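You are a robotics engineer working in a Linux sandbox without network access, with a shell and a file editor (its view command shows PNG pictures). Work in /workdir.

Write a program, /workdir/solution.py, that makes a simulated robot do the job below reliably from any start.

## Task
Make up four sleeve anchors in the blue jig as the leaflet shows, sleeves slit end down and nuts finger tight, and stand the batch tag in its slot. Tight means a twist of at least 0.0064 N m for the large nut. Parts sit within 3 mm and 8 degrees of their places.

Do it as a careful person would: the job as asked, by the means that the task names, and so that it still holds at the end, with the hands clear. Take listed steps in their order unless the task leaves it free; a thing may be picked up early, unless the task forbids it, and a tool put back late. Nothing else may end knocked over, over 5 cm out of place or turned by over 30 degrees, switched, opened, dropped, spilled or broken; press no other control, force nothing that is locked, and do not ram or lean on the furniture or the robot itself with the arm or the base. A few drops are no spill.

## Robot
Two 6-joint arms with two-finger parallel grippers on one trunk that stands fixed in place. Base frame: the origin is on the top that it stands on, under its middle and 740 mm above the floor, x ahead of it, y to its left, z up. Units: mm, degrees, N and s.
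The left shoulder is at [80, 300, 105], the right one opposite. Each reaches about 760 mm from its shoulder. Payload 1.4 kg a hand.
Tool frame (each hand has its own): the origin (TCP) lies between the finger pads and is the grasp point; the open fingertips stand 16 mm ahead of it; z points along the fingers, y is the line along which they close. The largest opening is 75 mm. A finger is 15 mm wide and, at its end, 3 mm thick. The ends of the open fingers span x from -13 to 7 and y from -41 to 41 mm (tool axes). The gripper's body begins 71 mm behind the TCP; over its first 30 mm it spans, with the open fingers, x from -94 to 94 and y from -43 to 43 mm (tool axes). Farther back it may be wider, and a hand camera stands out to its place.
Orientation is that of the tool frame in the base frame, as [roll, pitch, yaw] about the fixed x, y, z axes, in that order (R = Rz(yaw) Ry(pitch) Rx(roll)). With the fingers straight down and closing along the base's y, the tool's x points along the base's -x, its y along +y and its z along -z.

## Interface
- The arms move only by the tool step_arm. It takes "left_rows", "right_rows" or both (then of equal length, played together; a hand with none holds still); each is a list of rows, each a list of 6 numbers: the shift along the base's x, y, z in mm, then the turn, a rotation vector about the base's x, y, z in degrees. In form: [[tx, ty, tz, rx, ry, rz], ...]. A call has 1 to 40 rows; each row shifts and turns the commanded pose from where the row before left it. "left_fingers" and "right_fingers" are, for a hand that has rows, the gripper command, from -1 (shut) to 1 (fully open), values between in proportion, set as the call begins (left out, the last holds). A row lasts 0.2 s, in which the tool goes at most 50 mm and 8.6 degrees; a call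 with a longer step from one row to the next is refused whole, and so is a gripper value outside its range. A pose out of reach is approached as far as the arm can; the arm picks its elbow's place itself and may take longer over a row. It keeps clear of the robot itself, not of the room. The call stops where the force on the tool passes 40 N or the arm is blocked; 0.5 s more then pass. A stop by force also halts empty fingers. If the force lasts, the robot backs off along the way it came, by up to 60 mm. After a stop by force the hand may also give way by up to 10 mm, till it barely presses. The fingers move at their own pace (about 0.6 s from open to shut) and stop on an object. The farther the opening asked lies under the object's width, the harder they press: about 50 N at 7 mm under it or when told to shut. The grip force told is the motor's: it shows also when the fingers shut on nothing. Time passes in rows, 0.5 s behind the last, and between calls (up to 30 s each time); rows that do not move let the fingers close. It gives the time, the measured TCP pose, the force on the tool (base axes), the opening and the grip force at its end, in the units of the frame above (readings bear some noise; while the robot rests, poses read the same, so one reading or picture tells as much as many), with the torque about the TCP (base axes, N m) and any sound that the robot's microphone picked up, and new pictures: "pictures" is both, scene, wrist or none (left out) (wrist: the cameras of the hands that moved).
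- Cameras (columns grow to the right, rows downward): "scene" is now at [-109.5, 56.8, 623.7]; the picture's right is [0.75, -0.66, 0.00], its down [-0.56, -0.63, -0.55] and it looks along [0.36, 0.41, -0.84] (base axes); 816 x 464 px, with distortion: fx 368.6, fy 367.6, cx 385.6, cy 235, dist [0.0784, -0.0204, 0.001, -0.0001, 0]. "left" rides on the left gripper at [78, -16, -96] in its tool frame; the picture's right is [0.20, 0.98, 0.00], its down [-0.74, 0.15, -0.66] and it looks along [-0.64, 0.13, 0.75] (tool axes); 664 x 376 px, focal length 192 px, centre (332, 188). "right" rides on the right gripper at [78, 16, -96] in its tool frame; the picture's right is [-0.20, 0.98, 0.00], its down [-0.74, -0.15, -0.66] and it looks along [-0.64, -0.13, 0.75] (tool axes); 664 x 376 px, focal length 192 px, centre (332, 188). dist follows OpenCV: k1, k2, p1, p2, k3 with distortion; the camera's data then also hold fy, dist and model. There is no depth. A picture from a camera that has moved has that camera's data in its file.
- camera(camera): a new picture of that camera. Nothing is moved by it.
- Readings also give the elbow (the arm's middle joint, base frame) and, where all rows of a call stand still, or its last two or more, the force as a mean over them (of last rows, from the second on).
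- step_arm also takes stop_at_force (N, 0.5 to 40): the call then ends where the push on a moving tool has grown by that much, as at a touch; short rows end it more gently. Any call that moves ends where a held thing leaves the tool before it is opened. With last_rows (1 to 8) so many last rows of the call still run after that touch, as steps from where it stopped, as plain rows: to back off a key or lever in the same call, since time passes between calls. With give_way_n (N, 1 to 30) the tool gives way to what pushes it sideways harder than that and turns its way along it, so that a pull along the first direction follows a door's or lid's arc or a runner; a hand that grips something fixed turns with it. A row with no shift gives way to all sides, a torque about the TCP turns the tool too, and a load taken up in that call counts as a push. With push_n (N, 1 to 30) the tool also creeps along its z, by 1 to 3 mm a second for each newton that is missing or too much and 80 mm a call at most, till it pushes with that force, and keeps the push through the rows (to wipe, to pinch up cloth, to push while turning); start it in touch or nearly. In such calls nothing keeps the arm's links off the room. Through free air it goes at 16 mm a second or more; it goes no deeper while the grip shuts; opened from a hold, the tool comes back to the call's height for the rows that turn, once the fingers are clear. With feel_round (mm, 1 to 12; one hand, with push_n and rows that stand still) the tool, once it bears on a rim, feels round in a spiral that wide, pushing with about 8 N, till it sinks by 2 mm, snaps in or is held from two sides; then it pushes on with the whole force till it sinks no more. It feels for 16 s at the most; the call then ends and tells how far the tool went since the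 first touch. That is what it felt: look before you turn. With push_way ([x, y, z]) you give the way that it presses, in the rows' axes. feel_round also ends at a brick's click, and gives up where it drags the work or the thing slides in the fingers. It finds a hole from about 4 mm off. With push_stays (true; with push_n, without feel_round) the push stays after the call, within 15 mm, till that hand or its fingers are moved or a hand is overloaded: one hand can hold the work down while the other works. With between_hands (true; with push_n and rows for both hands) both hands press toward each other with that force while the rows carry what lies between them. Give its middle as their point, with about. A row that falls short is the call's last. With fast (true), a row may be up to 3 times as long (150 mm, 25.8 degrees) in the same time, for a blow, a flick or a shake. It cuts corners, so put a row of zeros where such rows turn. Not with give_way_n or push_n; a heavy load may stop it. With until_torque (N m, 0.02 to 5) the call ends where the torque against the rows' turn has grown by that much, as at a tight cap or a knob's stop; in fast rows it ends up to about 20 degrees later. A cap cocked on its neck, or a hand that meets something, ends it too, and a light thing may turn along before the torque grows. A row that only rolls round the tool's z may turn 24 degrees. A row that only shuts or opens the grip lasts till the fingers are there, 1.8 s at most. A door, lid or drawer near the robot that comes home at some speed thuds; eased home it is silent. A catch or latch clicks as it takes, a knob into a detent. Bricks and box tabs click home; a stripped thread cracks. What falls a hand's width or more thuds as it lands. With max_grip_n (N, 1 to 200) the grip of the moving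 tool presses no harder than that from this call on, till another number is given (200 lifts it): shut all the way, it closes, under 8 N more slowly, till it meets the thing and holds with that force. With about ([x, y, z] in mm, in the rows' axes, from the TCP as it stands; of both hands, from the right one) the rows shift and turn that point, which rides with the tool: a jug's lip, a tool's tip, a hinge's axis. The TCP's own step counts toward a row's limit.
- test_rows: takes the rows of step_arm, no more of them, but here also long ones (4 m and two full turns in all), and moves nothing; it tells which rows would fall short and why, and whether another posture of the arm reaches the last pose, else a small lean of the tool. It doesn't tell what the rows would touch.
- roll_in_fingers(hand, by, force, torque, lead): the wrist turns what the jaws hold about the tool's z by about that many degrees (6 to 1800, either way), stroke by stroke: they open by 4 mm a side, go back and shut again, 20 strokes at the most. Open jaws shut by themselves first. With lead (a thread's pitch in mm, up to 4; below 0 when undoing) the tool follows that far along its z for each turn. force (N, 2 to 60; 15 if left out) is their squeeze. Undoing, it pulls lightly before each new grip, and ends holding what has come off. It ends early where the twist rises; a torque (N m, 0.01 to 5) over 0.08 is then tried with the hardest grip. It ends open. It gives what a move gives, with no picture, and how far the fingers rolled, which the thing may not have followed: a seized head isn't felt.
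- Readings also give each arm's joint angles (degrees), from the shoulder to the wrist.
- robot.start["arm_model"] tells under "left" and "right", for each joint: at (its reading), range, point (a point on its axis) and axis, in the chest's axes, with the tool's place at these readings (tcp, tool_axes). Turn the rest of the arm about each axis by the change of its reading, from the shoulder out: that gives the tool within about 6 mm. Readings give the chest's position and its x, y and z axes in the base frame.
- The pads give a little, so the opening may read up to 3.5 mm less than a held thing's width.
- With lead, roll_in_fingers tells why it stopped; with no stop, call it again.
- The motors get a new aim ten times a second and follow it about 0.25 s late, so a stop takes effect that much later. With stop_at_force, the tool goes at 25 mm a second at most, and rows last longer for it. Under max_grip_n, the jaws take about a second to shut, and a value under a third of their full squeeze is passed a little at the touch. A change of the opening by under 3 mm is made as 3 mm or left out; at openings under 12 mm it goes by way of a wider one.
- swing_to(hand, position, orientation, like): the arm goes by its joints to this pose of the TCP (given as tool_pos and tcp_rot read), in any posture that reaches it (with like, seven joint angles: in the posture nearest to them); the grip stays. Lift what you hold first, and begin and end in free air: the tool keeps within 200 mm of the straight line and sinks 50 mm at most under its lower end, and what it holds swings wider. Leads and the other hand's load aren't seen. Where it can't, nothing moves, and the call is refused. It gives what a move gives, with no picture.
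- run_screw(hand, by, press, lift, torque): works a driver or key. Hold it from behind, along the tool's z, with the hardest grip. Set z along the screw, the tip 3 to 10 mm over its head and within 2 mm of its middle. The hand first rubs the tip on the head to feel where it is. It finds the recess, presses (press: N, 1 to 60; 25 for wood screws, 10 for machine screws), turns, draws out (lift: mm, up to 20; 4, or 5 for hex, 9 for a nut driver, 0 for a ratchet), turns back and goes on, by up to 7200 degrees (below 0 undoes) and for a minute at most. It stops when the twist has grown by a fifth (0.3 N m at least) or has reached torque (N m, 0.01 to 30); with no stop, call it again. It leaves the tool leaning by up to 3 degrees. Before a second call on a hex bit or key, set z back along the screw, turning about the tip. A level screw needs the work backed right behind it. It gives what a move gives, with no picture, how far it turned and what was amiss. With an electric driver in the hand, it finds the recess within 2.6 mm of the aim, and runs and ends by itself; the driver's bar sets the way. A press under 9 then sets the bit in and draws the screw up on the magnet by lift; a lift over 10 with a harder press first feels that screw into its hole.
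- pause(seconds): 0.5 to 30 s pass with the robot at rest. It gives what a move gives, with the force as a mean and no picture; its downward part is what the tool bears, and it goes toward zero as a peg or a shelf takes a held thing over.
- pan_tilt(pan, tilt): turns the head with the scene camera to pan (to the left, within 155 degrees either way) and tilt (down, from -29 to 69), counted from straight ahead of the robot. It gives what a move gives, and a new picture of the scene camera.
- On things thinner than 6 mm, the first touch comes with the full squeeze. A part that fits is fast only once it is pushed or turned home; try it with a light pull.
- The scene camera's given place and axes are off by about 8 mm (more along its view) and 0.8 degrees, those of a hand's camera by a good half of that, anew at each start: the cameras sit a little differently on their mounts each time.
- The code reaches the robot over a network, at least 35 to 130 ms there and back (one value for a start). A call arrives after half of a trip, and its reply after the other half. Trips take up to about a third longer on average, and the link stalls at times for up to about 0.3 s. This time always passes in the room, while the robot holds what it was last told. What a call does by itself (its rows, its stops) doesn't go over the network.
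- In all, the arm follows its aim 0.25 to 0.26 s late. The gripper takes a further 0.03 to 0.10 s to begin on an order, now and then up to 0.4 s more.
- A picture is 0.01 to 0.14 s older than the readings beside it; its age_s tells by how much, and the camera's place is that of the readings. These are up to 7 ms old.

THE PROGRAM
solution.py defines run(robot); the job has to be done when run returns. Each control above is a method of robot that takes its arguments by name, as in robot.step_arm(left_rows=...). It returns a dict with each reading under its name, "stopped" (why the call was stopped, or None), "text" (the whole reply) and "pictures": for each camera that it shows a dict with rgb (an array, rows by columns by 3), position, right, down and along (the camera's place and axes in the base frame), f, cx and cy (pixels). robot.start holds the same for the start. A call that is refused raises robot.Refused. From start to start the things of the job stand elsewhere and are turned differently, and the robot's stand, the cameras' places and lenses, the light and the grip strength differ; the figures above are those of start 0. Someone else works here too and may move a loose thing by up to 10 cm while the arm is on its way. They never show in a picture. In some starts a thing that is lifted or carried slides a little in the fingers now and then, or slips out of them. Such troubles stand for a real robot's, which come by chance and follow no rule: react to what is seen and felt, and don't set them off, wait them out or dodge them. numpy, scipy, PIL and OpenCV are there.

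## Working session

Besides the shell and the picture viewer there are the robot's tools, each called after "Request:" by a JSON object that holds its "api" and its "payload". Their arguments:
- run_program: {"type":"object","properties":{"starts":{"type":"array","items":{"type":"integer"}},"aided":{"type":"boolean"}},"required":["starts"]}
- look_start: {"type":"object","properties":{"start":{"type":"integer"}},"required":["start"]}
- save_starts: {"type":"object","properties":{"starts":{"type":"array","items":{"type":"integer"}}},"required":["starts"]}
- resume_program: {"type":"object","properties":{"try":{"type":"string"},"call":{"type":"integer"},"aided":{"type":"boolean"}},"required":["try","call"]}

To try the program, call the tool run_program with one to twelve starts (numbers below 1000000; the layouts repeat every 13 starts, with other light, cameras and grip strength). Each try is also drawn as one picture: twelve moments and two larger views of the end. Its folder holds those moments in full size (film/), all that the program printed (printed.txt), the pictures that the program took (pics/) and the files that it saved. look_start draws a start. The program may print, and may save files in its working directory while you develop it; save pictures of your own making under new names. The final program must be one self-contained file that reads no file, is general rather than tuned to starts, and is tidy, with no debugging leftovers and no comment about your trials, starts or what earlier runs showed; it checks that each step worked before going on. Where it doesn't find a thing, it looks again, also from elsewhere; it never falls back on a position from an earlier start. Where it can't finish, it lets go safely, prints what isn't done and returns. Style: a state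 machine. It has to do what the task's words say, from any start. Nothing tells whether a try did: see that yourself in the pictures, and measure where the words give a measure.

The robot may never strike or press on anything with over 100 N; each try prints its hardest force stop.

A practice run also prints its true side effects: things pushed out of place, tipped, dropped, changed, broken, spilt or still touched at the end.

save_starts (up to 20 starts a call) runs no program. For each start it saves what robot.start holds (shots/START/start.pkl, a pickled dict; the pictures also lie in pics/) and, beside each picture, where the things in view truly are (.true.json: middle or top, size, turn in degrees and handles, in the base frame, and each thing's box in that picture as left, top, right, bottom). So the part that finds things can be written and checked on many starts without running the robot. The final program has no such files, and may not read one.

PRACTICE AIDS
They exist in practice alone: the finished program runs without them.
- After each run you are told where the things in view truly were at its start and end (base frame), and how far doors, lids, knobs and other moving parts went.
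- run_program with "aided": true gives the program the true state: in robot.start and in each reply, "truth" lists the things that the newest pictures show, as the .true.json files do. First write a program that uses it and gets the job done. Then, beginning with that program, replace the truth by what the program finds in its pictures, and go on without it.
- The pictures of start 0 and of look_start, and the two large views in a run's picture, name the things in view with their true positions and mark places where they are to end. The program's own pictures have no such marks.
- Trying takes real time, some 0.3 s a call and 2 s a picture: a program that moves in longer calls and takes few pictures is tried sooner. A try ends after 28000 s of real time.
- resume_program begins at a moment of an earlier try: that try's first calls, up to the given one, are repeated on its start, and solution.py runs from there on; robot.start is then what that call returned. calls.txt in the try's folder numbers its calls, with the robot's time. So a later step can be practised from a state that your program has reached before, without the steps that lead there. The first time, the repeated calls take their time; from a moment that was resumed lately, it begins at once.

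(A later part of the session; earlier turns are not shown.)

```bash
cd /workdir; cat src/a_geo.py src/b_vis.py
```

```text
from collections import namedtuple
from copy import copy

import cv2
import numpy as np
from numpy.linalg import inv, norm


# ---------------------------------------------------------------- rigid motions

def pose(x=0.0, y=0.0, z=0.0, rx=0.0, ry=0.0, rz=0.0):
    """4 x 4 matrix from a shift (mm) and a rotation vector (degrees)."""
    T = np.eye(4)
    T[:3, :3] = cv2.Rodrigues(np.radians([rx, ry, rz]))[0]
    T[:3, 3] = x, y, z
    return T


def turn_of(R):
    """Rotation vector (degrees) of a rotation by less than half a turn."""
    v = np.array([R[2, 1] - R[1, 2], R[0, 2] - R[2, 0], R[1, 0] - R[0, 1]]) / 2
    angle = np.arctan2(norm(v), (np.trace(R[:3, :3]) - 1) / 2)
    return np.degrees(v * angle / max(norm(v), 1e-12))


def six(T):
    return np.r_[T[:3, 3], turn_of(T)]


def frame(axes, origin):
    u, _, vt = np.linalg.svd(np.array(axes, float).T)
    T = pose(*origin)
    T[:3, :3] = u @ vt
    return T


def apply(T, points):
    return np.asarray(points, float) @ T[:3, :3].T + T[:3, 3]


def heading(v):
    return np.degrees(np.arctan2(v[1], v[0]))


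def wrap(angle, period=360):
    return (angle + period / 2) % period - period / 2


def hand_pose(point, yaw=0.0, lean=0.0):
    """Fingers down at a point, leaning outward towards the heading yaw."""
    return pose(*point, rz=yaw) @ pose(ry=180 - lean)


# ---------------------------------------------------------------- shapes

def line(a, b, count):
    a, b = np.asarray(a, float), np.asarray(b, float)
    along = (np.arange(count)[:, None] + 0.5) / count
    return a + (b - a) * along, np.tile((b - a) / norm(b - a), (count, 1))


def circle(x, y, z, radius, count=20):
    a = np.arange(count) * 2 * np.pi / count
    return (np.c_[x + radius * np.cos(a), y + radius * np.sin(a), np.full(count, z)],
            np.c_[-np.sin(a), np.cos(a), np.zeros(count)])


class Marks:
    """Edges that lie on a surface and hide nothing."""

    def __init__(self, *edges):
        self.fixed = list(edges)
        self.corners = np.zeros((0, 3))

    def edges(self, eye):
        return self.fixed

    def hides(self, eye, points):
        return np.zeros(len(points), bool)

    def balls(self):
        return np.zeros((0, 4))


class Finger(Marks):
    """One jaw (side +1 or -1) in the tool frame."""

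    def __init__(self, side, width):
        def at(x, y, z):
            return [x, side * (width / 2 + y), z]

        tip, knee, root = at(7, 2.8, 16), at(7, 7.6, -10.9), at(7.4, 18.6, -38)
        edges = [line(tip, knee, 10), line(knee, root, 12), line(at(7, 0.4, 16), at(7, 2.4, 16), 2)]
        if side > 0 or width > 42:
            edges.append(line(at(-6, 0, 15), at(-41.3, 1.6, -25), 16))
        super().__init__(*edges)
        self.corners = np.array([at(7, 0, 16), tip, knee, root, at(-5, 0, 16), at(-5, 2.8, 16),
                                 at(7, 0, -60), at(8, 27, -60), at(-50, 2, -35), at(-50, 2, -60)])


class Box:
    def __init__(self, low, high):
        self.low, self.high = np.array(low, float), np.array(high, float)
        self.corners = np.array([[x, y, z] for x in (low[0], high[0]) for y in (low[1], high[1])
                                 for z in (low[2], high[2])], float)
        counts = np.maximum(2, (self.high - self.low) // 4).astype(int)
        self.fixed = [line(self.corners[i], self.corners[i + bit], count)
                      for bit, count in zip((4, 2), counts) for i in range(8)
                      if not i & bit and (i & 1 or low[2] == 0)]

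    def edges(self, eye):
        return self.fixed

    def hides(self, eye, points):
        ray = points - eye + 1e-9
        a, b = (self.low + 0.2 - eye) / ray, (self.high - 0.2 - eye) / ray
        enter, leave = np.minimum(a, b).max(1), np.maximum(a, b).min(1)
        return (enter < leave) & (enter < 1) & (leave > 0)

    def distance(self, points):
        beyond = np.maximum(self.low - points, points - self.high)
        return norm(np.maximum(beyond, 0), axis=1) + np.minimum(beyond.max(1), 0)

    def balls(self):
        """Its top, as rows of x, y, z and a radius."""
        x, y = np.meshgrid(*(np.linspace(a, b, int((b - a) / 12) + 2) for a, b in zip(self.low[:2], self.high)))
        return np.c_[x.ravel(), y.ravel(), np.full(x.size, self.high[2]), np.zeros(x.size)]


class Screen(Box):
    """A box that hides things but is not looked for."""

    def edges(self, eye):
        return []


class Rod:
    """An upright cylinder, wider at its foot by flare; only the edges named in show are looked for."""

    def __init__(self, x, y, radius, bottom, top, show="top sides", flare=0.0):
        self.middle, self.radius, self.bottom, self.top = np.array([x, y], float), radius, bottom, top
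        self.show, self.flare = show, flare
        self.corners = np.vstack([circle(x, y, z, radius)[0] for z in (bottom, top)])

    def edges(self, eye):
        found = [circle(*self.middle, z, self.radius)
                 for z, name in ((self.top, "top"), (self.bottom, "bottom")) if name in self.show]
        view = eye[:2] - self.middle
        for side in (1, -1) if "sides" in self.show else ():
            a = np.arctan2(view[1], view[0]) + side * np.arccos(min(1, self.radius / norm(view)))
            low, high = self.middle + np.outer([self.radius + self.flare, self.radius], [np.cos(a), np.sin(a)])
            found.append(line([*low, self.bottom], [*high, self.top], int((self.top - self.bottom) / 3) + 1))
        return found

    def hides(self, eye, points):
        ray, start = points - eye + 1e-9, eye[:2] - self.middle
        a, b = (ray[:, :2] ** 2).sum(1), ray[:, :2] @ start
        root = np.sqrt(np.maximum(b * b - a * (start @ start - (self.radius - 0.2) ** 2), 0))
        low, high = (self.bottom - eye[2]) / ray[:, 2], (self.top - 0.2 - eye[2]) / ray[:, 2]
        enter = np.maximum((-b - root) / a, np.minimum(low, high))
        leave = np.minimum((-b + root) / a, np.maximum(low, high))
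        return (enter < leave) & (enter < 1) & (leave > 0)

    def distance(self, points):
        beyond = np.c_[norm(points[:, :2] - self.middle, axis=1) - self.radius,
                       np.maximum(self.bottom - points[:, 2], points[:, 2] - self.top)]
        return norm(np.maximum(beyond, 0), axis=1) + np.minimum(beyond.max(1), 0)

    def balls(self):
        """Its rim and its shaft, as rows of x, y, z and a radius."""
        shaft = [[*self.middle, z, self.radius] for z in np.arange(self.top - self.radius, self.bottom, -10)]
        return np.vstack([np.c_[circle(*self.middle, self.top, self.radius, 6)[0], np.zeros(6)], *shaft])


class Hexagon(Rod):
    """A nut's body, with two flats facing along yaw + 90 degrees."""

    def __init__(self, x, y, flats, bottom, top, yaw):
        super().__init__(x, y, flats / 2, bottom, top)
        a = np.radians(yaw + 60 * np.arange(7))
        low, high = (np.c_[x + flats / 3 ** 0.5 * np.cos(a), y + flats / 3 ** 0.5 * np.sin(a), np.full(7, z)]
                     for z in (bottom + 0.5, top - 0.5))
        self.corners = np.vstack([low, high])
        self.fixed = [line(a, b, 4) for k in range(6)
                      for a, b in ((low[k], low[k + 1]), (high[k], high[k + 1]), (low[k], high[k]))]

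    def edges(self, eye):
        return self.fixed


# ---------------------------------------------------------------- pictures

Fit = namedtuple("Fit", "pose hessian gradient score count")


class Picture:
    """An undistorted picture, with a map for each colour that is looked for."""

    def __init__(self, shot):
        self.f, self.centre = shot["f"], np.array([shot["cx"], shot["cy"]]) - 0.5
        self.given = frame([shot["right"], shot["down"], shot["along"]], shot["position"])
        self.rgb = shot["rgb"]
        if shot.get("dist") is not None:
            lens = np.array([[self.f, 0, self.centre[0]], [0, self.f, self.centre[1]], [0, 0, 1]])
            self.rgb = cv2.undistort(self.rgb, lens, np.array(shot["dist"], float))
        self.smooth = cv2.GaussianBlur(self.rgb.astype(np.float32), (0, 0), 0.6)
        red, green, blue = np.log(self.smooth + 6).transpose(2, 0, 1)
        self.green = green - (red + blue) / 2
        table = self.green > np.percentile(self.green, 85)
        self.warm = red - blue - np.median((red - blue)[table])
        self.light = green - np.median(green[table])
        self.maps = {"wood": np.clip((self.warm - 0.2) / 0.3, 0, 1),
                     "blue": np.clip((-self.warm - 0.2) / 0.3, 0, 1),
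                     "dark": np.clip((-self.light - 0.3) / 0.4, 0, 1) * np.clip((0.55 - abs(self.warm)) / 0.2, 0, 1)}
        self.clear = np.ones(self.warm.shape, np.float32)

    def project(self, points):
        return self.f * points[..., :2] / np.maximum(points[..., 2:], 1) + self.centre

    def sample(self, image, uv, border=cv2.BORDER_REPLICATE):
        uv = uv.astype(np.float32)
        return cv2.remap(image, uv[..., 0], uv[..., 1], cv2.INTER_LINEAR, borderMode=border)

    def silhouette(self, shapes, T):
        mask = np.zeros(self.warm.shape, np.uint8)
        for shape in shapes:
            corners = apply(T, shape.corners)
            corners = corners[corners[:, 2] > 5]
            if len(corners) > 2:
                cv2.fillConvexPoly(mask, cv2.convexHull(np.int32(self.project(corners) * 16)), 1, shift=4)
        return mask.astype(np.float32)

    def cover(self, shapes, T, margin):
        """Rule out the pixels that these shapes take up."""
        self.clear = self.clear * (1 - cv2.dilate(self.silhouette(shapes, T), np.ones((2 * margin + 1,) * 2)))

    def visible(self, shapes, T):
        """Edge points in view: on the model, in the picture, their normals and their shape."""
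        eye = inv(T)[:3, 3]
        edges = [(x, d, np.full(len(x), k)) for k, shape in enumerate(shapes) for x, d in shape.edges(eye)]
        X, along, owner = map(np.concatenate, zip(*edges))
        seen = apply(T, X)
        uv = self.project(seen)
        size = np.array(self.warm.shape[::-1])
        keep = (seen[:, 2] > 20) & (uv > 4).all(1) & (uv < size - 5).all(1)
        keep &= self.sample(self.clear, uv[:, None])[:, 0] > 0.9
        raised = X + np.array([[0, 0, 2.5 * isinstance(shape, Marks)] for shape in shapes])[owner]
        for shape in shapes:
            keep &= ~shape.hides(eye, raised)
        along = self.project(apply(T, X + 0.1 * along)) - uv
        along /= norm(along, axis=1, keepdims=True) + 1e-12
        return X[keep], uv[keep], along[keep, ::-1] * [1, -1], owner[keep]

    def profiles(self, image, uv, normal, reach, step):
        offsets = np.arange(-reach, reach + 0.01, step)
        across = offsets[None, :, None] * normal[:, None]
        along = normal[:, ::-1] * [1, -1]
        return offsets, sum(self.sample(image, (uv + k * along)[:, None] + across) for k in (-1, 0, 1)) / 3

    @staticmethod
    def peak(offsets, strength, spread):
        inner = strength[:, 1:-1]
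        tops = (inner >= strength[:, :-2]) & (inner > strength[:, 2:])
        k = np.argmax(np.where(tops, inner * np.exp(-0.5 * (offsets[1:-1] / spread) ** 2), -1), 1) + 1
        a, b, c = (strength[np.arange(len(k)), k + i] for i in (-1, 0, 1))
        shift = np.clip(0.5 * (a - c) / np.minimum(a - 2 * b + c, -1e-9), -1, 1)
        return offsets[k] + shift * (offsets[1] - offsets[0]), b * tops.any(1)

    def match_outline(self, shapes, T, reach, colour):
        """Coarse: where the thing's colour ends, across its outline."""
        X, uv, normal, _ = self.visible(shapes, T)
        if len(X):
            inner, outer = self.sample(self.silhouette(shapes, T), np.stack([uv - 2 * normal, uv + 2 * normal], 1)).T
            rim = abs(inner - outer) > 0.8
            X, uv, normal = X[rim], uv[rim], (normal * np.sign(inner - outer)[:, None])[rim]
        if not len(X):
            return X, uv, normal, np.zeros(0)
        offsets, values = self.profiles(self.maps[colour], uv, normal, reach + 3, 1.0)
        total = np.cumsum(values, 1)
        shift, strength = self.peak(offsets[3:-3] + 0.5, (2 * total[:, 3:-3] - total[:, :-6] - total[:, 6:]) / 3, reach)
        uv = uv + normal * shift[:, None]
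        return X, uv, normal, (strength > 0.4) * self.sample(self.clear, (uv + 2 * normal)[:, None])[:, 0]

    def match_edges(self, shapes, T, reach):
        """Fine: the nearest edge. Where a block meets its shadow only the hue counts."""
        X, uv, normal, owner = self.visible(shapes, T)
        if not len(X):
            return X, uv, normal, np.zeros(0)
        offsets, values = self.profiles(self.smooth, uv, normal, reach + 1, 0.5)
        strength, weight = norm(values[:, 2:] - values[:, :-2], axis=2), np.ones(len(X))
        height = np.array([shape.high[2] if isinstance(shape, Box) else 0 for shape in shapes])[owner]
        foot = (X[:, 2] == 0) & (height > 0)
        if foot.any():
            hue = self.profiles(self.warm, uv[foot], normal[foot], reach + 1, 0.5)[1]
            strength[foot] = 60 * abs(hue[:, 2:] - hue[:, :-2])
            tops = self.project(apply(T, np.c_[X[foot, :2], height[foot]]))
            weight[foot] = 0.5 * (abs(((tops - uv[foot]) * normal[foot]).sum(1)) > 4)
        shift, strength = self.peak(offsets[1:-1], strength, 0.6 * reach)
        return X, uv + normal * shift[:, None], normal, weight * np.clip((strength - 4) / 12, 0, 1)

    def fit(self, shapes, guess, spread, colour=None, coarse=(), fine=(3, 2.5, 2, 2)):
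        """Pose of the shapes in the camera's frame, from a guess and its covariance."""
        T, prior = guess, inv(spread)
        for stage, reach in enumerate((*coarse, *fine)):
            X, hit, normal, weight = (self.match_outline(shapes, T, reach, colour) if stage < len(coarse)
                                      else self.match_edges(shapes, T, reach))
            scale, step = reach / 3, np.zeros(6)
            for _ in range(4):
                T = T @ pose(*step)
                seen = apply(T, X)
                miss = ((self.project(seen) - hit) * normal).sum(1)
                slope = np.c_[normal, -(normal * seen[:, :2]).sum(1) / seen[:, 2]] * self.f / seen[:, 2:] @ T[:3, :3]
                J = np.c_[slope, np.radians(np.cross(X, slope))]
                trust = weight / (1 + (miss / scale) ** 2) ** 2 / (2 * scale) ** 2
                hessian, gradient = J.T @ (J * trust[:, None]), J.T @ (trust * miss)
                step = -np.linalg.solve(hessian + prior, gradient + prior @ six(inv(guess) @ T))
        score = (weight * np.exp(-0.5 * (miss / 0.6) ** 2)).sum() / max(len(X), 1)
        return Fit(T, hessian, gradient, score, len(X))

    def search(self, camera, block, colour, count=3):
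        """Likely places (x, y, yaw) of a block of that colour, from a map of the table."""
        cell, half = 5, 36
        x, y = np.meshgrid(np.arange(-150, 700, cell), np.arange(-350, 950, cell))
        seen = apply(inv(camera), np.dstack([x, y, np.full(x.shape, 0.7 * block.high[2])]))
        uv = self.project(seen)
        known = self.sample(self.clear, uv, cv2.BORDER_CONSTANT) * (seen[..., 2] > 20)
        match = np.float32((2 * self.sample(self.maps[colour], uv) - 1) * known)
        u, v = np.meshgrid(*[np.arange(-half, half + 1) * cell] * 2)
        scores = []
        for yaw in np.radians(np.arange(0, 180, 6)):
            outside = np.maximum(abs(u * np.cos(yaw) + v * np.sin(yaw)) - block.high[0],
                                 abs(v * np.cos(yaw) - u * np.sin(yaw)) - block.high[1])
            kernel = np.float32((outside < 0) - 0.6 * ((outside > 10) & (outside < 35)))
            scores.append(cv2.filter2D(match, -1, kernel, borderType=cv2.BORDER_CONSTANT) / (outside < 0).sum())
        best, turn, places = np.max(scores, 0), 6 * np.argmax(scores, 0), []
        while len(places) < count and best.max() > 0.6:
            k = np.unravel_index(best.argmax(), best.shape)
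            places.append((x[k], y[k], turn[k]))
            best[np.hypot(x - x[k], y - y[k]) < 60] = 0
        return places
```

```bash
cd /workdir; cat src/c_arm.py src/d_world.py
```

```text
# ---------------------------------------------------------------- the arm

JOINTS = [0, 1, 3, 4, 5, 6]
FRICTION = 0.28        # degrees by which a moving joint trails its command


class Chain:
    """Kinematics of the left arm as its readings give it."""

    def __init__(self, start):
        model, chest = start["arm_model"]["left"], np.array(start["chest position"])
        self.rest = np.array(model["at"])[JOINTS]
        self.low, self.high = np.array(model["range"])[JOINTS].T
        self.low[5], self.high[5] = self.low[5] + 6, self.high[5] - 6
        self.points = np.array(model["point"])[JOINTS] + chest
        self.axes = np.array(model["axis"])[JOINTS]
        self.axes /= norm(self.axes, axis=1, keepdims=True)
        self.tool = frame(model["tool_axes"], model["tcp"] + chest)
        self.foot = self.points[0, :2]

    def links(self, q):
        T, links = np.eye(4), []
        for point, axis, angle in zip(self.points, self.axes, q - self.rest):
            T = T @ pose(*point, *axis * angle) @ pose(*-point)
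            links.append(T)
        return np.array(links)

    def forward(self, q):
        return self.links(q)[-1] @ self.tool

    def inverse(self, goal, q):
        """Joint angles near q for a pose, or None where there are none."""
        for _ in range(25):
            links = self.links(q)
            T = links[-1] @ self.tool
            miss = np.r_[goal[:3, 3] - T[:3, 3], turn_of(goal @ inv(T))]
            if norm(miss) < 1e-3:
                return q
            axes = np.einsum("kij,kj->ki", links[:, :3, :3], self.axes)
            points = np.einsum("kij,kj->ki", links[:, :3, :3], self.points) + links[:, :3, 3]
            step = np.linalg.lstsq(np.c_[np.radians(np.cross(axes, T[:3, 3] - points)), axes].T, miss, rcond=None)[0]
            q = q + step * min(1, 25 / abs(step).max())
        return None

    def margin(self, q):
        return -np.inf if q is None else min((q - self.low).min(), (self.high - q).min())


class Arm:
    """Moves the left arm through joint angles, making up for its sag and friction."""

    def __init__(self, robot):
        self.robot, self.chain = robot, Chain(robot.start)
        self.sag, self.drag = np.zeros(6), np.zeros(6)
        self.read(robot.start)
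        self.command = self.q

    def read(self, reply):
        roll, pitch, yaw = reply["left_tcp_rot"]
        self.reply, self.width, self.force = reply, reply["left_gripper_width"], np.array(reply["left_ft_force"])
        self.reading = pose(*reply["left_tool_pos"], rz=yaw) @ pose(ry=pitch) @ pose(rx=roll)
        self.q = self.chain.inverse(self.reading, np.array(reply["left_joint angles"])[JOINTS])

    def rows(self, commands):
        poses = [self.chain.forward(q) for q in (self.command, *commands)]
        return [np.r_[b[:3, 3] - a[:3, 3], turn_of(b @ inv(a))].tolist() for a, b in zip(poses, poses[1:])]

    def follow(self, path, free=True, rest=1, **options):
        """Run through a list of joint angles, one a row; free says that nothing is touched."""
        before, last, drag, commands = self.q, self.q, self.drag, []
        for q in path:
            way = FRICTION * np.sign(q - last)
            drag = way + (drag - way) * np.exp(-abs(q - last) / 0.15)
            commands.append(np.clip(q + self.sag + drag, self.chain.low + 0.3, self.chain.high - 0.3))
            last = q
        self.read(self.robot.step_arm(left_rows=self.rows(commands) + [[0] * 6] * rest, **options))
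        self.command = commands[-1] if commands else self.command
        if self.reply["stopped"] or "reach" in self.reply["text"]:
            self.command, self.drag = self.q + self.sag, np.zeros(6)
            return False
        lag = self.command - self.q
        if free and norm(self.force) < 6:
            moved = 1 - np.exp(-(np.minimum(abs(self.q - before), 3) / 0.6) ** 2)
            self.sag = self.sag + 0.6 * moved * (lag - drag - self.sag)
            self.sag = np.clip(self.sag, lag - 1.3 * FRICTION, lag + 1.3 * FRICTION)
        self.drag = np.clip(lag - self.sag, -1.3 * FRICTION, 1.3 * FRICTION)
        return True

    def between(self, start, goal):
        """Rows of joint angles in which every joint turns evenly."""
        travel = norm(self.chain.forward(goal)[:3, 3] - self.chain.forward(start)[:3, 3])
        count = int(np.clip(max(abs(goal - start).sum() / 6.5, travel / 25), 1, 37)) + 1
        return list(np.linspace(start, goal, count + 1)[1:])


# ---------------------------------------------------------------- the world

HOLES = (-84, -28, 28, 84)
PEGS = (-62, -6, 50, 106)
SLOT = np.array([[-13.1, 124, 24.1], [-7.1, 124, 24.1], [-7.1, 177.1, 24.1], [-13.1, 177.1, 24.1]])
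BLOCKS = {
    "jig": [Box([-23.5, -114, 0], [23.5, 114, 35.2]), Box([-23.5, -138.1, 0], [23.5, -113, 8.7]),
            Box([-23.5, 113, 0], [23.5, 184.5, 8.7]), Box([-18.5, 120.3, 8.7], [-2.5, 180.9, 24.1]),
            Marks(*(line(SLOT[k - 1], SLOT[k], (14, 2)[k % 2]) for k in range(4))),
            Marks(*(circle(0, y, 33.9, 8.26, 24) for y in HOLES))],
    "rack": [Box([-108, -52, 0], [108, 52, 34]),
             Marks(*(circle(x, y, 34, 9, 16) for x in HOLES for y in (30, -30)))],
    "board": [Box([-132, -56, 0], [132, 56, 14])]}
COLOURS = {"jig": "blue", "rack": "wood", "board": "wood"}


class World:
    """One Kalman filter for the arm's errors, the camera's mount and the three blocks."""

    BASE, BEND, OFFSET, MOUNT, PLAY = slice(0, 3), slice(3, 8), slice(8, 11), slice(11, 17), slice(17, 23)
    PLACES = {"jig": slice(23, 26), "rack": slice(26, 29), "board": slice(29, 32)}
    PLAY_SPREAD = np.array([0.6, 0.6, 0.6, 0.2, 0.2, 0.2])

    def __init__(self, arm):
        self.arm = arm
        self.given_mount = inv(arm.reading) @ Picture(arm.reply["pictures"]["left"]).given
        self.x = np.zeros(32)
        self.P = np.diag(np.r_[8, 1.5, 1.5, [2.2] * 5, 1, 1, 4, [5] * 3, [0.45] * 3, self.PLAY_SPREAD, [1] * 9] ** 2)
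        self.found, self.seen_from = set(), arm.reading

    def ends(self, x):
        """What lies before and behind the read chain, and the errors of its joints."""
        z, roll, pitch = x[self.BASE]
        foot = self.arm.chain.foot
        return (pose(*foot, z, roll, pitch) @ pose(*-foot), np.r_[0, x[self.BEND]],
                pose(*x[self.OFFSET]) @ pose(*x[self.PLAY]))

    def tool(self, x=None, q=None):
        base, bend, tip = self.ends(self.x if x is None else x)
        return base @ self.arm.chain.forward((self.arm.q if q is None else q) + bend) @ tip

    def joints(self, tool, near):
        """The joint readings at which the tool truly has that pose."""
        base, bend, tip = self.ends(self.x)
        q = self.arm.chain.inverse(inv(base) @ tool @ inv(tip), near + bend)
        return None if q is None else q - bend

    def mount(self, x=None):
        return self.given_mount @ pose(*(self.x if x is None else x)[self.MOUNT])

    def camera(self, x=None):
        return self.tool(x) @ self.mount(x)

    def place(self, name, x=None):
        px, py, yaw = (self.x if x is None else x)[self.PLACES[name]]
        return pose(px, py, rz=yaw)

    def view(self, name, x):
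        """Pose of a block, or of the hand, in the camera's frame."""
        return inv(self.mount(x)) if name == "hand" else inv(self.camera(x)) @ self.place(name, x)

    def linear(self, name, x):
        T = self.view(name, x)
        back = inv(T)
        return T, np.array([six(back @ self.view(name, x + 1e-3 * d)) for d in np.eye(len(x))]).T / 1e-3

    def moved(self):
        """Let the filter forget what a move of the arm may have changed."""
        step = six(inv(self.seen_from) @ self.arm.reading)
        keep = 0.9 * np.exp(-(norm(step[:3]) + 3 * norm(step[3:])) / 60)
        scale, noise = np.ones(len(self.x)), np.zeros(len(self.x))
        scale[self.PLAY], noise[self.PLAY] = keep, (1 - keep ** 2) * self.PLAY_SPREAD ** 2
        noise[self.PLACES["rack"]] = noise[self.PLACES["board"]] = 0.3, 0.3, 0.05
        self.x, self.P = self.x * scale, self.P * np.outer(scale, scale) + np.diag(noise)
        self.seen_from = self.arm.reading

    def loosened(self, name, place):
        """State and covariance with a block put down anew at a rough place."""
        x, P, part = self.x.copy(), self.P.copy(), self.PLACES[name]
        x[part], P[part], P[:, part] = place, 0, 0
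        P[part, part] = np.diag([30, 30, 12]) ** 2
        return x, P

    def measure(self, picture, name, shapes, x, P, coarse):
        T, J = self.linear(name, x)
        return picture.fit(shapes, T, J @ P @ J.T + 1e-3 * np.eye(6), COLOURS.get(name, "dark"), coarse)

    def absorb(self, name, fit):
        prior, start = inv(self.P), self.x
        for _ in range(2):
            T, J = self.linear(name, self.x)
            pull = J.T @ (fit.gradient + fit.hessian @ six(inv(fit.pose) @ T)) + prior @ (self.x - start)
            self.P = inv(prior + J.T @ fit.hessian @ J)
            self.x = self.x - self.P @ pull

    def fingers(self):
        return [Finger(side, self.arm.width) for side in (1, -1)]

    def see_fingers(self, picture):
        """Correct the camera's mount from the outline of the empty fingers."""
        fits = [self.measure(picture, "hand", self.fingers(), self.x, self.P, ())]
        if "hand" not in self.found:
            for shift in np.vstack([np.eye(3), -np.eye(3), np.zeros(3)]) * 8:
                x = self.x.copy()
                x[self.MOUNT][:3] += shift
                fits += [self.measure(picture, "hand", self.fingers(), x, self.P, coarse)
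                         for coarse in ((20, 14, 9, 6, 4), (10, 6, 4))]
        fit = max(fits, key=lambda f: f.score)
        if fit.score > 0.78:
            self.found.add("hand")
            self.absorb("hand", fit._replace(hessian=fit.hessian / 2, gradient=fit.gradient / 2))
        return fit

    def track(self, picture, name, shapes):
        """Correct the estimate from a block that is about where it was last seen."""
        fit = self.measure(picture, name, shapes, self.x, self.P, ())
        if fit.count < 60:
            return fit
        if fit.score < 0.55:
            fit = max(fit, self.measure(picture, name, shapes, self.x, self.P, (14, 9, 6, 4)), key=lambda f: f.score)
        if fit.score > 0.42:
            self.absorb(name, fit)
        return fit

    def find(self, picture, name, shapes, least):
        """Look for a block anywhere on the table; a place counts if it scores better than least."""
        options = []
        for px, py, yaw in picture.search(self.camera(), shapes[0], COLOURS[name]):
            for flip in (0, 180):
                if name in self.found and abs(wrap(yaw + flip - self.x[self.PLACES[name]][2])) > 90:
                    continue
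                x, P = self.loosened(name, (px, py, yaw + flip))
                fit = self.measure(picture, name, shapes, x, P, (24, 16, 10, 6, 4))
                options.append((fit.score * min(1, fit.count / 200), fit, x, P))
        score, fit, x, P = max(options, key=lambda option: option[0], default=(0, None, None, None))
        if score <= least:
            return None
        self.x, self.P = x, P
        self.found.add(name)
        self.absorb(name, fit)
        return fit
```

```bash
cd /workdir; cat src/e_parts.py src/f_hand.py src/g_eye.py
```

```text
# ---------------------------------------------------------------- the parts

# Heights are in mm. foot: in the holder; grip: of the TCP over the part's foot; lift: where the foot
# is clear of the holder; mouth: where it meets the jig or the bolt; seat: where it ends.
Kind = namedtuple("Kind", "name holder spots foot grip opening widths leans lift mouth seat bulk outline")

BOLT = Kind("bolt", "rack", [(u, 30) for u in HOLES], 8, 68, 30, (8.5, 13), (20, 24, 28, 32), 112, 35, 8,
            Rod(0, 0, 7, 0, 100, ""),
            [Rod(0, 0, 7.5, 0, 1.5, "bottom"), Rod(0, 0, 5.4, 1.5, 18, "sides", 2.2),
             Rod(0, 0, 5.4, 18, 54.5, "sides"), Rod(0, 0, 6, 54.5, 98.5, "sides bottom"),
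             Marks(circle(0, 0, 100, 4.2))])
SLEEVE = Kind("sleeve", "rack", [(u, -30) for u in HOLES], 8, 46, 31, (13, 17), (20, 24, 28, 32), 70, 108, 19,
              Rod(0, 0, 8, 0, 76, ""),
              [Rod(0, 0, 7.9, 0, 76, "top sides bottom"), Marks(circle(0, 0, 76, 6.6))])
WASHER = Kind("washer", "board", [(u, -28) for u in PEGS], 23, 9, 37, (19, 25), (8, 12, 16, 20), 50, 108, 95,
              Rod(0, 0, 12, 0, 2.5, ""),
              [Rod(0, 0, 11.9, 0, 2.4, "top bottom"), Marks(circle(0, 0, 2.4, 6.6))])
NUT = Kind("nut", "board", [(u, 28) for u in PEGS], 14, 17.5, 35, (16.5, 22.5), (0, 4, 8, 12, 16), 45, 108, 97.5,
           Rod(0, 0, 10.8, 0, 10, ""),
           [Hexagon(0, 0, 18.8, 0, 10, 0), Marks(circle(0, 0, 10, 6.3))])
TAG = Kind("tag", "board", [(-120, 0)], 14, 44, 30, (-1, 4), (0, 4, 8, 12), 50, 24, 9,
           Box([-25, -1, 0], [25, 1, 56]),
           [Marks(line([-25, -1, 0], [25, -1, 0], 14), line([-25, -1, 56], [25, -1, 56], 14),
                  line([-25, 1, 0], [-25, 1, 56], 16), line([25, -1, 0], [25, -1, 56], 16))])
STACK = (BOLT, SLEEVE, WASHER, NUT)


def spread_about(height, shift, turn):
    """Covariance of a part's foot when it may shift, and turn about a point at that height."""
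    lever = np.eye(6)
    lever[0, 4], lever[1, 3] = -np.radians(height), np.radians(height)
    return lever @ np.diag(np.r_[shift, turn] ** 2) @ lever.T


def worth(fit):
    """Edge points that were found, less those that were missed."""
    return fit.count * (fit.score - 0.35)


def best_fit(picture, shapes, guesses, spread):
    """Try every guess roughly, then refine the likeliest few."""
    rough = sorted(guesses, key=lambda guess: -worth(picture.fit(shapes, guess, spread, fine=(2.5,))))
    return max((picture.fit(shapes, guess, spread) for guess in rough[:4]), key=worth)


class Stock:
    """Where each part is: in its holder, or on one of the jig's places."""

    def __init__(self):
        self.kept = {kind.name: list(kind.spots) for kind in (*STACK, TAG)}
        self.fitted = {kind.name: [] for kind in (*STACK, TAG)}

    def standing(self, block):
        """The parts that stand in a block, each as (kind, x, y, height of its foot)."""
        if block == "jig":
            return [(kind, x, y, kind.seat) for kind in (*STACK, TAG) for x, y in self.fitted[kind.name]]
        return [(kind, x, y, kind.foot) for kind in (*STACK, TAG) if kind.holder == block
                for x, y in self.kept[kind.name]]

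    def shapes(self, block):
        """A block with the parts in it. Those in the jig only hide what lies behind them."""
        shapes = list(BLOCKS[block])
        for kind, x, y, z in self.standing(block):
            if kind is TAG:
                shapes.append(Screen([x - 2, y - 26, z], [x + 2, y + 26, z + 56]))
            elif block == "jig":
                shapes.append(Rod(x, y, kind.bulk.radius + 1, z, z + kind.bulk.top, ""))
            elif kind is not NUT:
                radius, show = {"bolt": (6, "top sides"), "sleeve": (8, "top sides"), "washer": (12, "top")}[kind.name]
                shapes.append(Rod(x, y, radius, max(z, BLOCKS[block][0].high[2]), z + kind.bulk.top - (kind is BOLT), show))
        return shapes


# ---------------------------------------------------------------- the hand

HOUSING = [Box([-55, -45, -130], [30, 45, -66]), Box([30, -44, -130], [96, 12, -76])]
# A jaw in slices from its tip: how far back it reaches, its thickness, and from and to which z.
JAW = ((-13, 4, 4, 16), (-27, 8, -11, 4), (-42, 13, -25, -11), (-50, 19, -40, -25), (-50, 23, -52, -40),
       (-50, 27, -66, -52))


class Stopped(Exception):
    """A move did not get to its end."""


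class Dropped(Exception):
    """The part has left the fingers."""


class Hand:
    """Takes the tool to true poses, clear of the things on the table."""

    def __init__(self, arm, world, stock):
        self.arm, self.world, self.stock, self.foot = arm, world, stock, arm.chain.foot
        self.kind, self.held = None, np.eye(4)         # what is held, and its pose in the tool frame

    def bearing(self, point):
        return heading(point[:2] - self.foot)

    def polar(self, radius, bearing, z, lean=0, turn=0):
        a = np.radians(bearing)
        return hand_pose([*(self.foot + radius * np.array([np.cos(a), np.sin(a)])), z], bearing + turn, lean)

    def joints(self, T, margin=1.5):
        """Joint angles for a pose, or None where it is out of reach."""
        bearing = self.bearing(T[:3, 3])
        q = self.world.joints(T, np.array([-bearing, 10, 100, 60, 90, wrap(heading(-T[:2, 0]) - bearing)]))
        return q if self.arm.chain.margin(q) > margin else None

    def highest(self, T, wish):
        """That pose raised by as much of wish as the arm reaches."""
        return next((pose(z=z) @ T for z in np.arange(wish, 0, -6) if self.joints(pose(z=z) @ T, 2.5) is not None), T)

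    def drawn_in(self, T, radius):
        """That pose, no farther from the arm's foot than radius."""
        out = T[:2, 3] - self.foot
        return pose(*out * min(0, radius / norm(out) - 1)) @ T

    def obstacles(self):
        balls = [np.zeros((0, 4))]
        for name in self.world.found & set(BLOCKS):
            own = np.vstack([shape.balls() for shape in self.stock.shapes(name)])
            balls.append(np.c_[apply(self.world.place(name), own[:, :3]), own[:, 3]])
        return np.vstack(balls)

    def clearance(self, T, balls, width, tips=True):
        """Least distance of the hand and its load from the obstacles and the table."""
        boxes = HOUSING + [Box([back, min(a, b), z0], [8, max(a, b), z1])
                           for back, thick, z0, z1 in JAW[0 if tips else 2:]
                           for a, b in np.outer([1, -1], [width / 2, width / 2 + thick])]
        solids = [(box, T) for box in boxes] + ([(self.kind.bulk, T @ self.held)] if self.kind else [])
        balls = balls[norm(balls[:, :2] - T[:2, 3], axis=1) < 170]
        return min(min((solid.distance(apply(inv(X), balls[:, :3])) - balls[:, 3]).min(initial=99),
                       apply(X, solid.corners)[:, 2].min()) for solid, X in solids)

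    def follow(self, path, look=False, **options):
        if any(q is None for q in path):
            raise Stopped("out of reach")
        if look:
            options.update(pictures="wrist", rest=max(2, options.get("rest", 0)))
        done = self.arm.follow(path, **options)
        note('      .', self.arm.robot.n, self.world.tool()[:3, 3], 'F', self.arm.force, 'w', self.arm.width, self.arm.reply['stopped'] or '', [l for l in self.arm.reply['text'].split('\n') if 'reach' in l or 'sound' in l] or '')  # dev
        if self.kind and ("left the" in (self.arm.reply["stopped"] or "") or self.arm.width < self.kind.widths[0] - 3):
            raise Dropped
        if not done:
            raise Stopped(self.arm.reply["stopped"] or "out of reach")

    def slide(self, T, step=12, **options):
        """Go to a pose in a straight line."""
        now, q, path = self.world.tool(), self.arm.q, []
        shift, turn = T[:3, 3] - now[:3, 3], turn_of(T @ inv(now))
        count = int(min(37, max(norm(shift) / step, norm(turn) / 5) + 1))
        for share in np.arange(1, count + 1) / count:
            X = pose(0, 0, 0, *turn * share) @ now
            X[:3, 3] = now[:3, 3] + shift * share
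            path.append(self.world.joints(X, q))
            q = q if path[-1] is None else path[-1]
        self.follow(path, **options)

    def settle(self, T, point=(0, 0, 0), within=0.45, tries=4):
        """Nudge the tool until a point of it is where that pose puts it."""
        for _ in range(tries):
            miss = apply(self.world.tool(), point) - apply(T, point)
            if norm(miss[:2]) < within and abs(miss[2]) < 1.2 or norm(self.arm.force) > 6:
                return
            self.slide(T, rest=0)

    def travel(self, T, **options):
        """Swing to a pose, by the first of a few routes that is clear."""
        goal = self.joints(T, 0.5)
        if goal is None:
            raise Stopped("out of reach")
        rise, fall = (self.joints(self.highest(self.drawn_in(X, 280), max(0, 190 - X[2, 3])), 0.5)
                      for X in (self.world.tool(), T))
        balls, best = self.obstacles(), (-np.inf, None)
        for route in ([goal], [fall, goal], [rise, goal], [rise, fall, goal]):
            if all(q is not None for q in route):
                legs = [self.arm.between(a, b) for a, b in zip([self.arm.q, *route], route)]
                gap = min(self.clearance(self.world.tool(q=q), balls, self.arm.width) for leg in legs for q in leg)
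                if gap > best[0] + 1:
                    best = gap, legs
                if gap > 12:
                    break
        note('    travel legs', len(best[1]), 'gap', best[0])  # dev
        for leg in best[1][:-1]:
            self.follow(leg, rest=0)
        self.follow(best[1][-1], **options)

    def spin(self, axis, yaws, heights, lean=0, step=18, **options):
        """Turn the tool about an upright axis, from one yaw and height to another."""
        count, path = int(np.ceil(abs(yaws[1] - yaws[0]) / step)), []
        for yaw, z in zip(np.linspace(*yaws, count + 1)[1:], np.linspace(*heights, count + 1)[1:]):
            path.append(self.joints(hand_pose([*axis, z], yaw, lean), 0.3))
        self.follow(path, free=False, fast=True, **options)

    def set_fingers(self, width, rest=3, **options):
        self.follow([], free=False, rest=rest, left_fingers=width / 37.5 - 1, **options)

    def part(self):
        """Pose of the held part."""
        return self.world.tool() @ self.held

    def carrying(self, part):
        """The tool's pose that gives the held part this one."""
        return part @ inv(self.held)


# ---------------------------------------------------------------- the hand's camera

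HOUSING_IN_VIEW = [Box([-95, -75, -100], [10, 75, -66])]


class Eye:
    """Takes pictures with the hand's camera and keeps the world and the held part up to date."""

    def __init__(self, hand):
        self.hand, self.arm, self.world, self.stock = hand, hand.arm, hand.world, hand.stock
        self.picture = self.bare = None

    def look(self, block=None, tag=''):
        """Take in the newest picture. Returns how well that block was seen where it is expected."""
        world, hand = self.world, self.hand
        if "left" not in self.arm.reply["pictures"]:
            hand.follow([], free=False, look=True)
        picture = self.picture = Picture(self.arm.reply["pictures"]["left"])
        world.moved()
        text, before = f'  [{self.arm.robot.n}] {tag}:', world.tool()[:3, 3]  # dev
        if hand.kind is None and self.arm.width > 25:
            fingers = world.see_fingers(picture)
            text += f' h{fingers.score * 100:.0f}'  # dev
        tool = world.view("hand", world.x)
        picture.cover(world.fingers() + HOUSING_IN_VIEW, tool, 1)
        self.bare = copy(picture)
        picture.cover(world.fingers() + HOUSING_IN_VIEW, tool, 3)
        if hand.kind:
            picture.cover([hand.kind.bulk], tool @ hand.held, 5)
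        score = 0.0
        if block in world.found:
            fit = world.track(picture, block, self.stock.shapes(block))
            score = fit.score * (fit.count >= 60)
            text += f' {block} {fit.score * 100:.0f}/{fit.count}'  # dev
        note(text, 'shift', world.tool()[:3, 3] - before)  # dev
        keep(tag=tag, x=world.x, P=world.P, command=self.arm.command, sag=self.arm.sag, held=hand.held, kind=hand.kind and hand.kind.name, kept=deepcopy(self.stock.kept), fitted=deepcopy(self.stock.fitted))  # dev
        return score

    def find(self, block):
        """Whether the block is in the newest picture, where it was or anywhere else."""
        world, shapes = self.world, self.stock.shapes(block)
        known = world.measure(self.picture, block, shapes, world.x, world.P, ()) if block in world.found else None
        fit = world.find(self.picture, block, shapes, 0.42 if known is None else max(0.42, known.score + 0.08))
        note('    find', block, known and (round(known.score, 2), known.count), fit and (round(fit.score, 2), fit.count), world.x[world.PLACES[block]])  # dev
        if fit is None and known is not None:
            fit = world.track(self.picture, block, shapes)
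        keep(x=world.x, P=world.P)  # dev
        return fit is not None and fit.score > 0.42 and fit.count > 100

    def gauge(self):
        """Measure where the part sits in the fingers. Returns how far it has slid, or None if it is not seen."""
        hand, kind = self.hand, self.hand.kind
        tool = self.world.view("hand", self.world.x)
        spread = spread_about(kind.grip, (0.6, 0.25, 1.0), (0.4, 1.5, 2 if kind is NUT else 0.1))
        fit = self.bare.fit(kind.outline, tool @ hand.held, spread)
        slides = np.arange(-4, (kind.bulk.corners[:, 2].max() + 16 - kind.grip), 2)
        other = best_fit(self.bare, kind.outline, [tool @ hand.held @ pose(z=-s) for s in slides], spread)
        note(f'    gauge {fit.score:.2f}/{fit.count} {worth(fit):.0f}', six(inv(tool @ hand.held) @ fit.pose), f'other {other.score:.2f}/{other.count} {worth(other):.0f}', six(inv(tool @ hand.held) @ other.pose), truth_of(self))  # dev
        if worth(other) > worth(fit) + 3:
            fit = other
        if fit.score < 0.42:
            return None
        before, hand.held = hand.held, inv(tool) @ fit.pose
        return -(inv(before) @ hand.held)[2, 3]

    def measure(self, kind, block, part, heights=(0,), yaws=(0,), around=()):
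        """Fit of a part that stands about at that pose in a block, and the pose at which it is seen."""
        view = self.world.view(block, self.world.x)
        spread = spread_about(0, (0.7, 0.7, 0.6), (0.4, 0.4, 2 if kind is NUT else 0.1))
        guesses = [view @ part @ pose(z=z, rz=yaw) for z in heights for yaw in yaws]
        fit = best_fit(self.bare, [*kind.outline, *around], guesses, spread)
        return fit, inv(view) @ fit.pose
```

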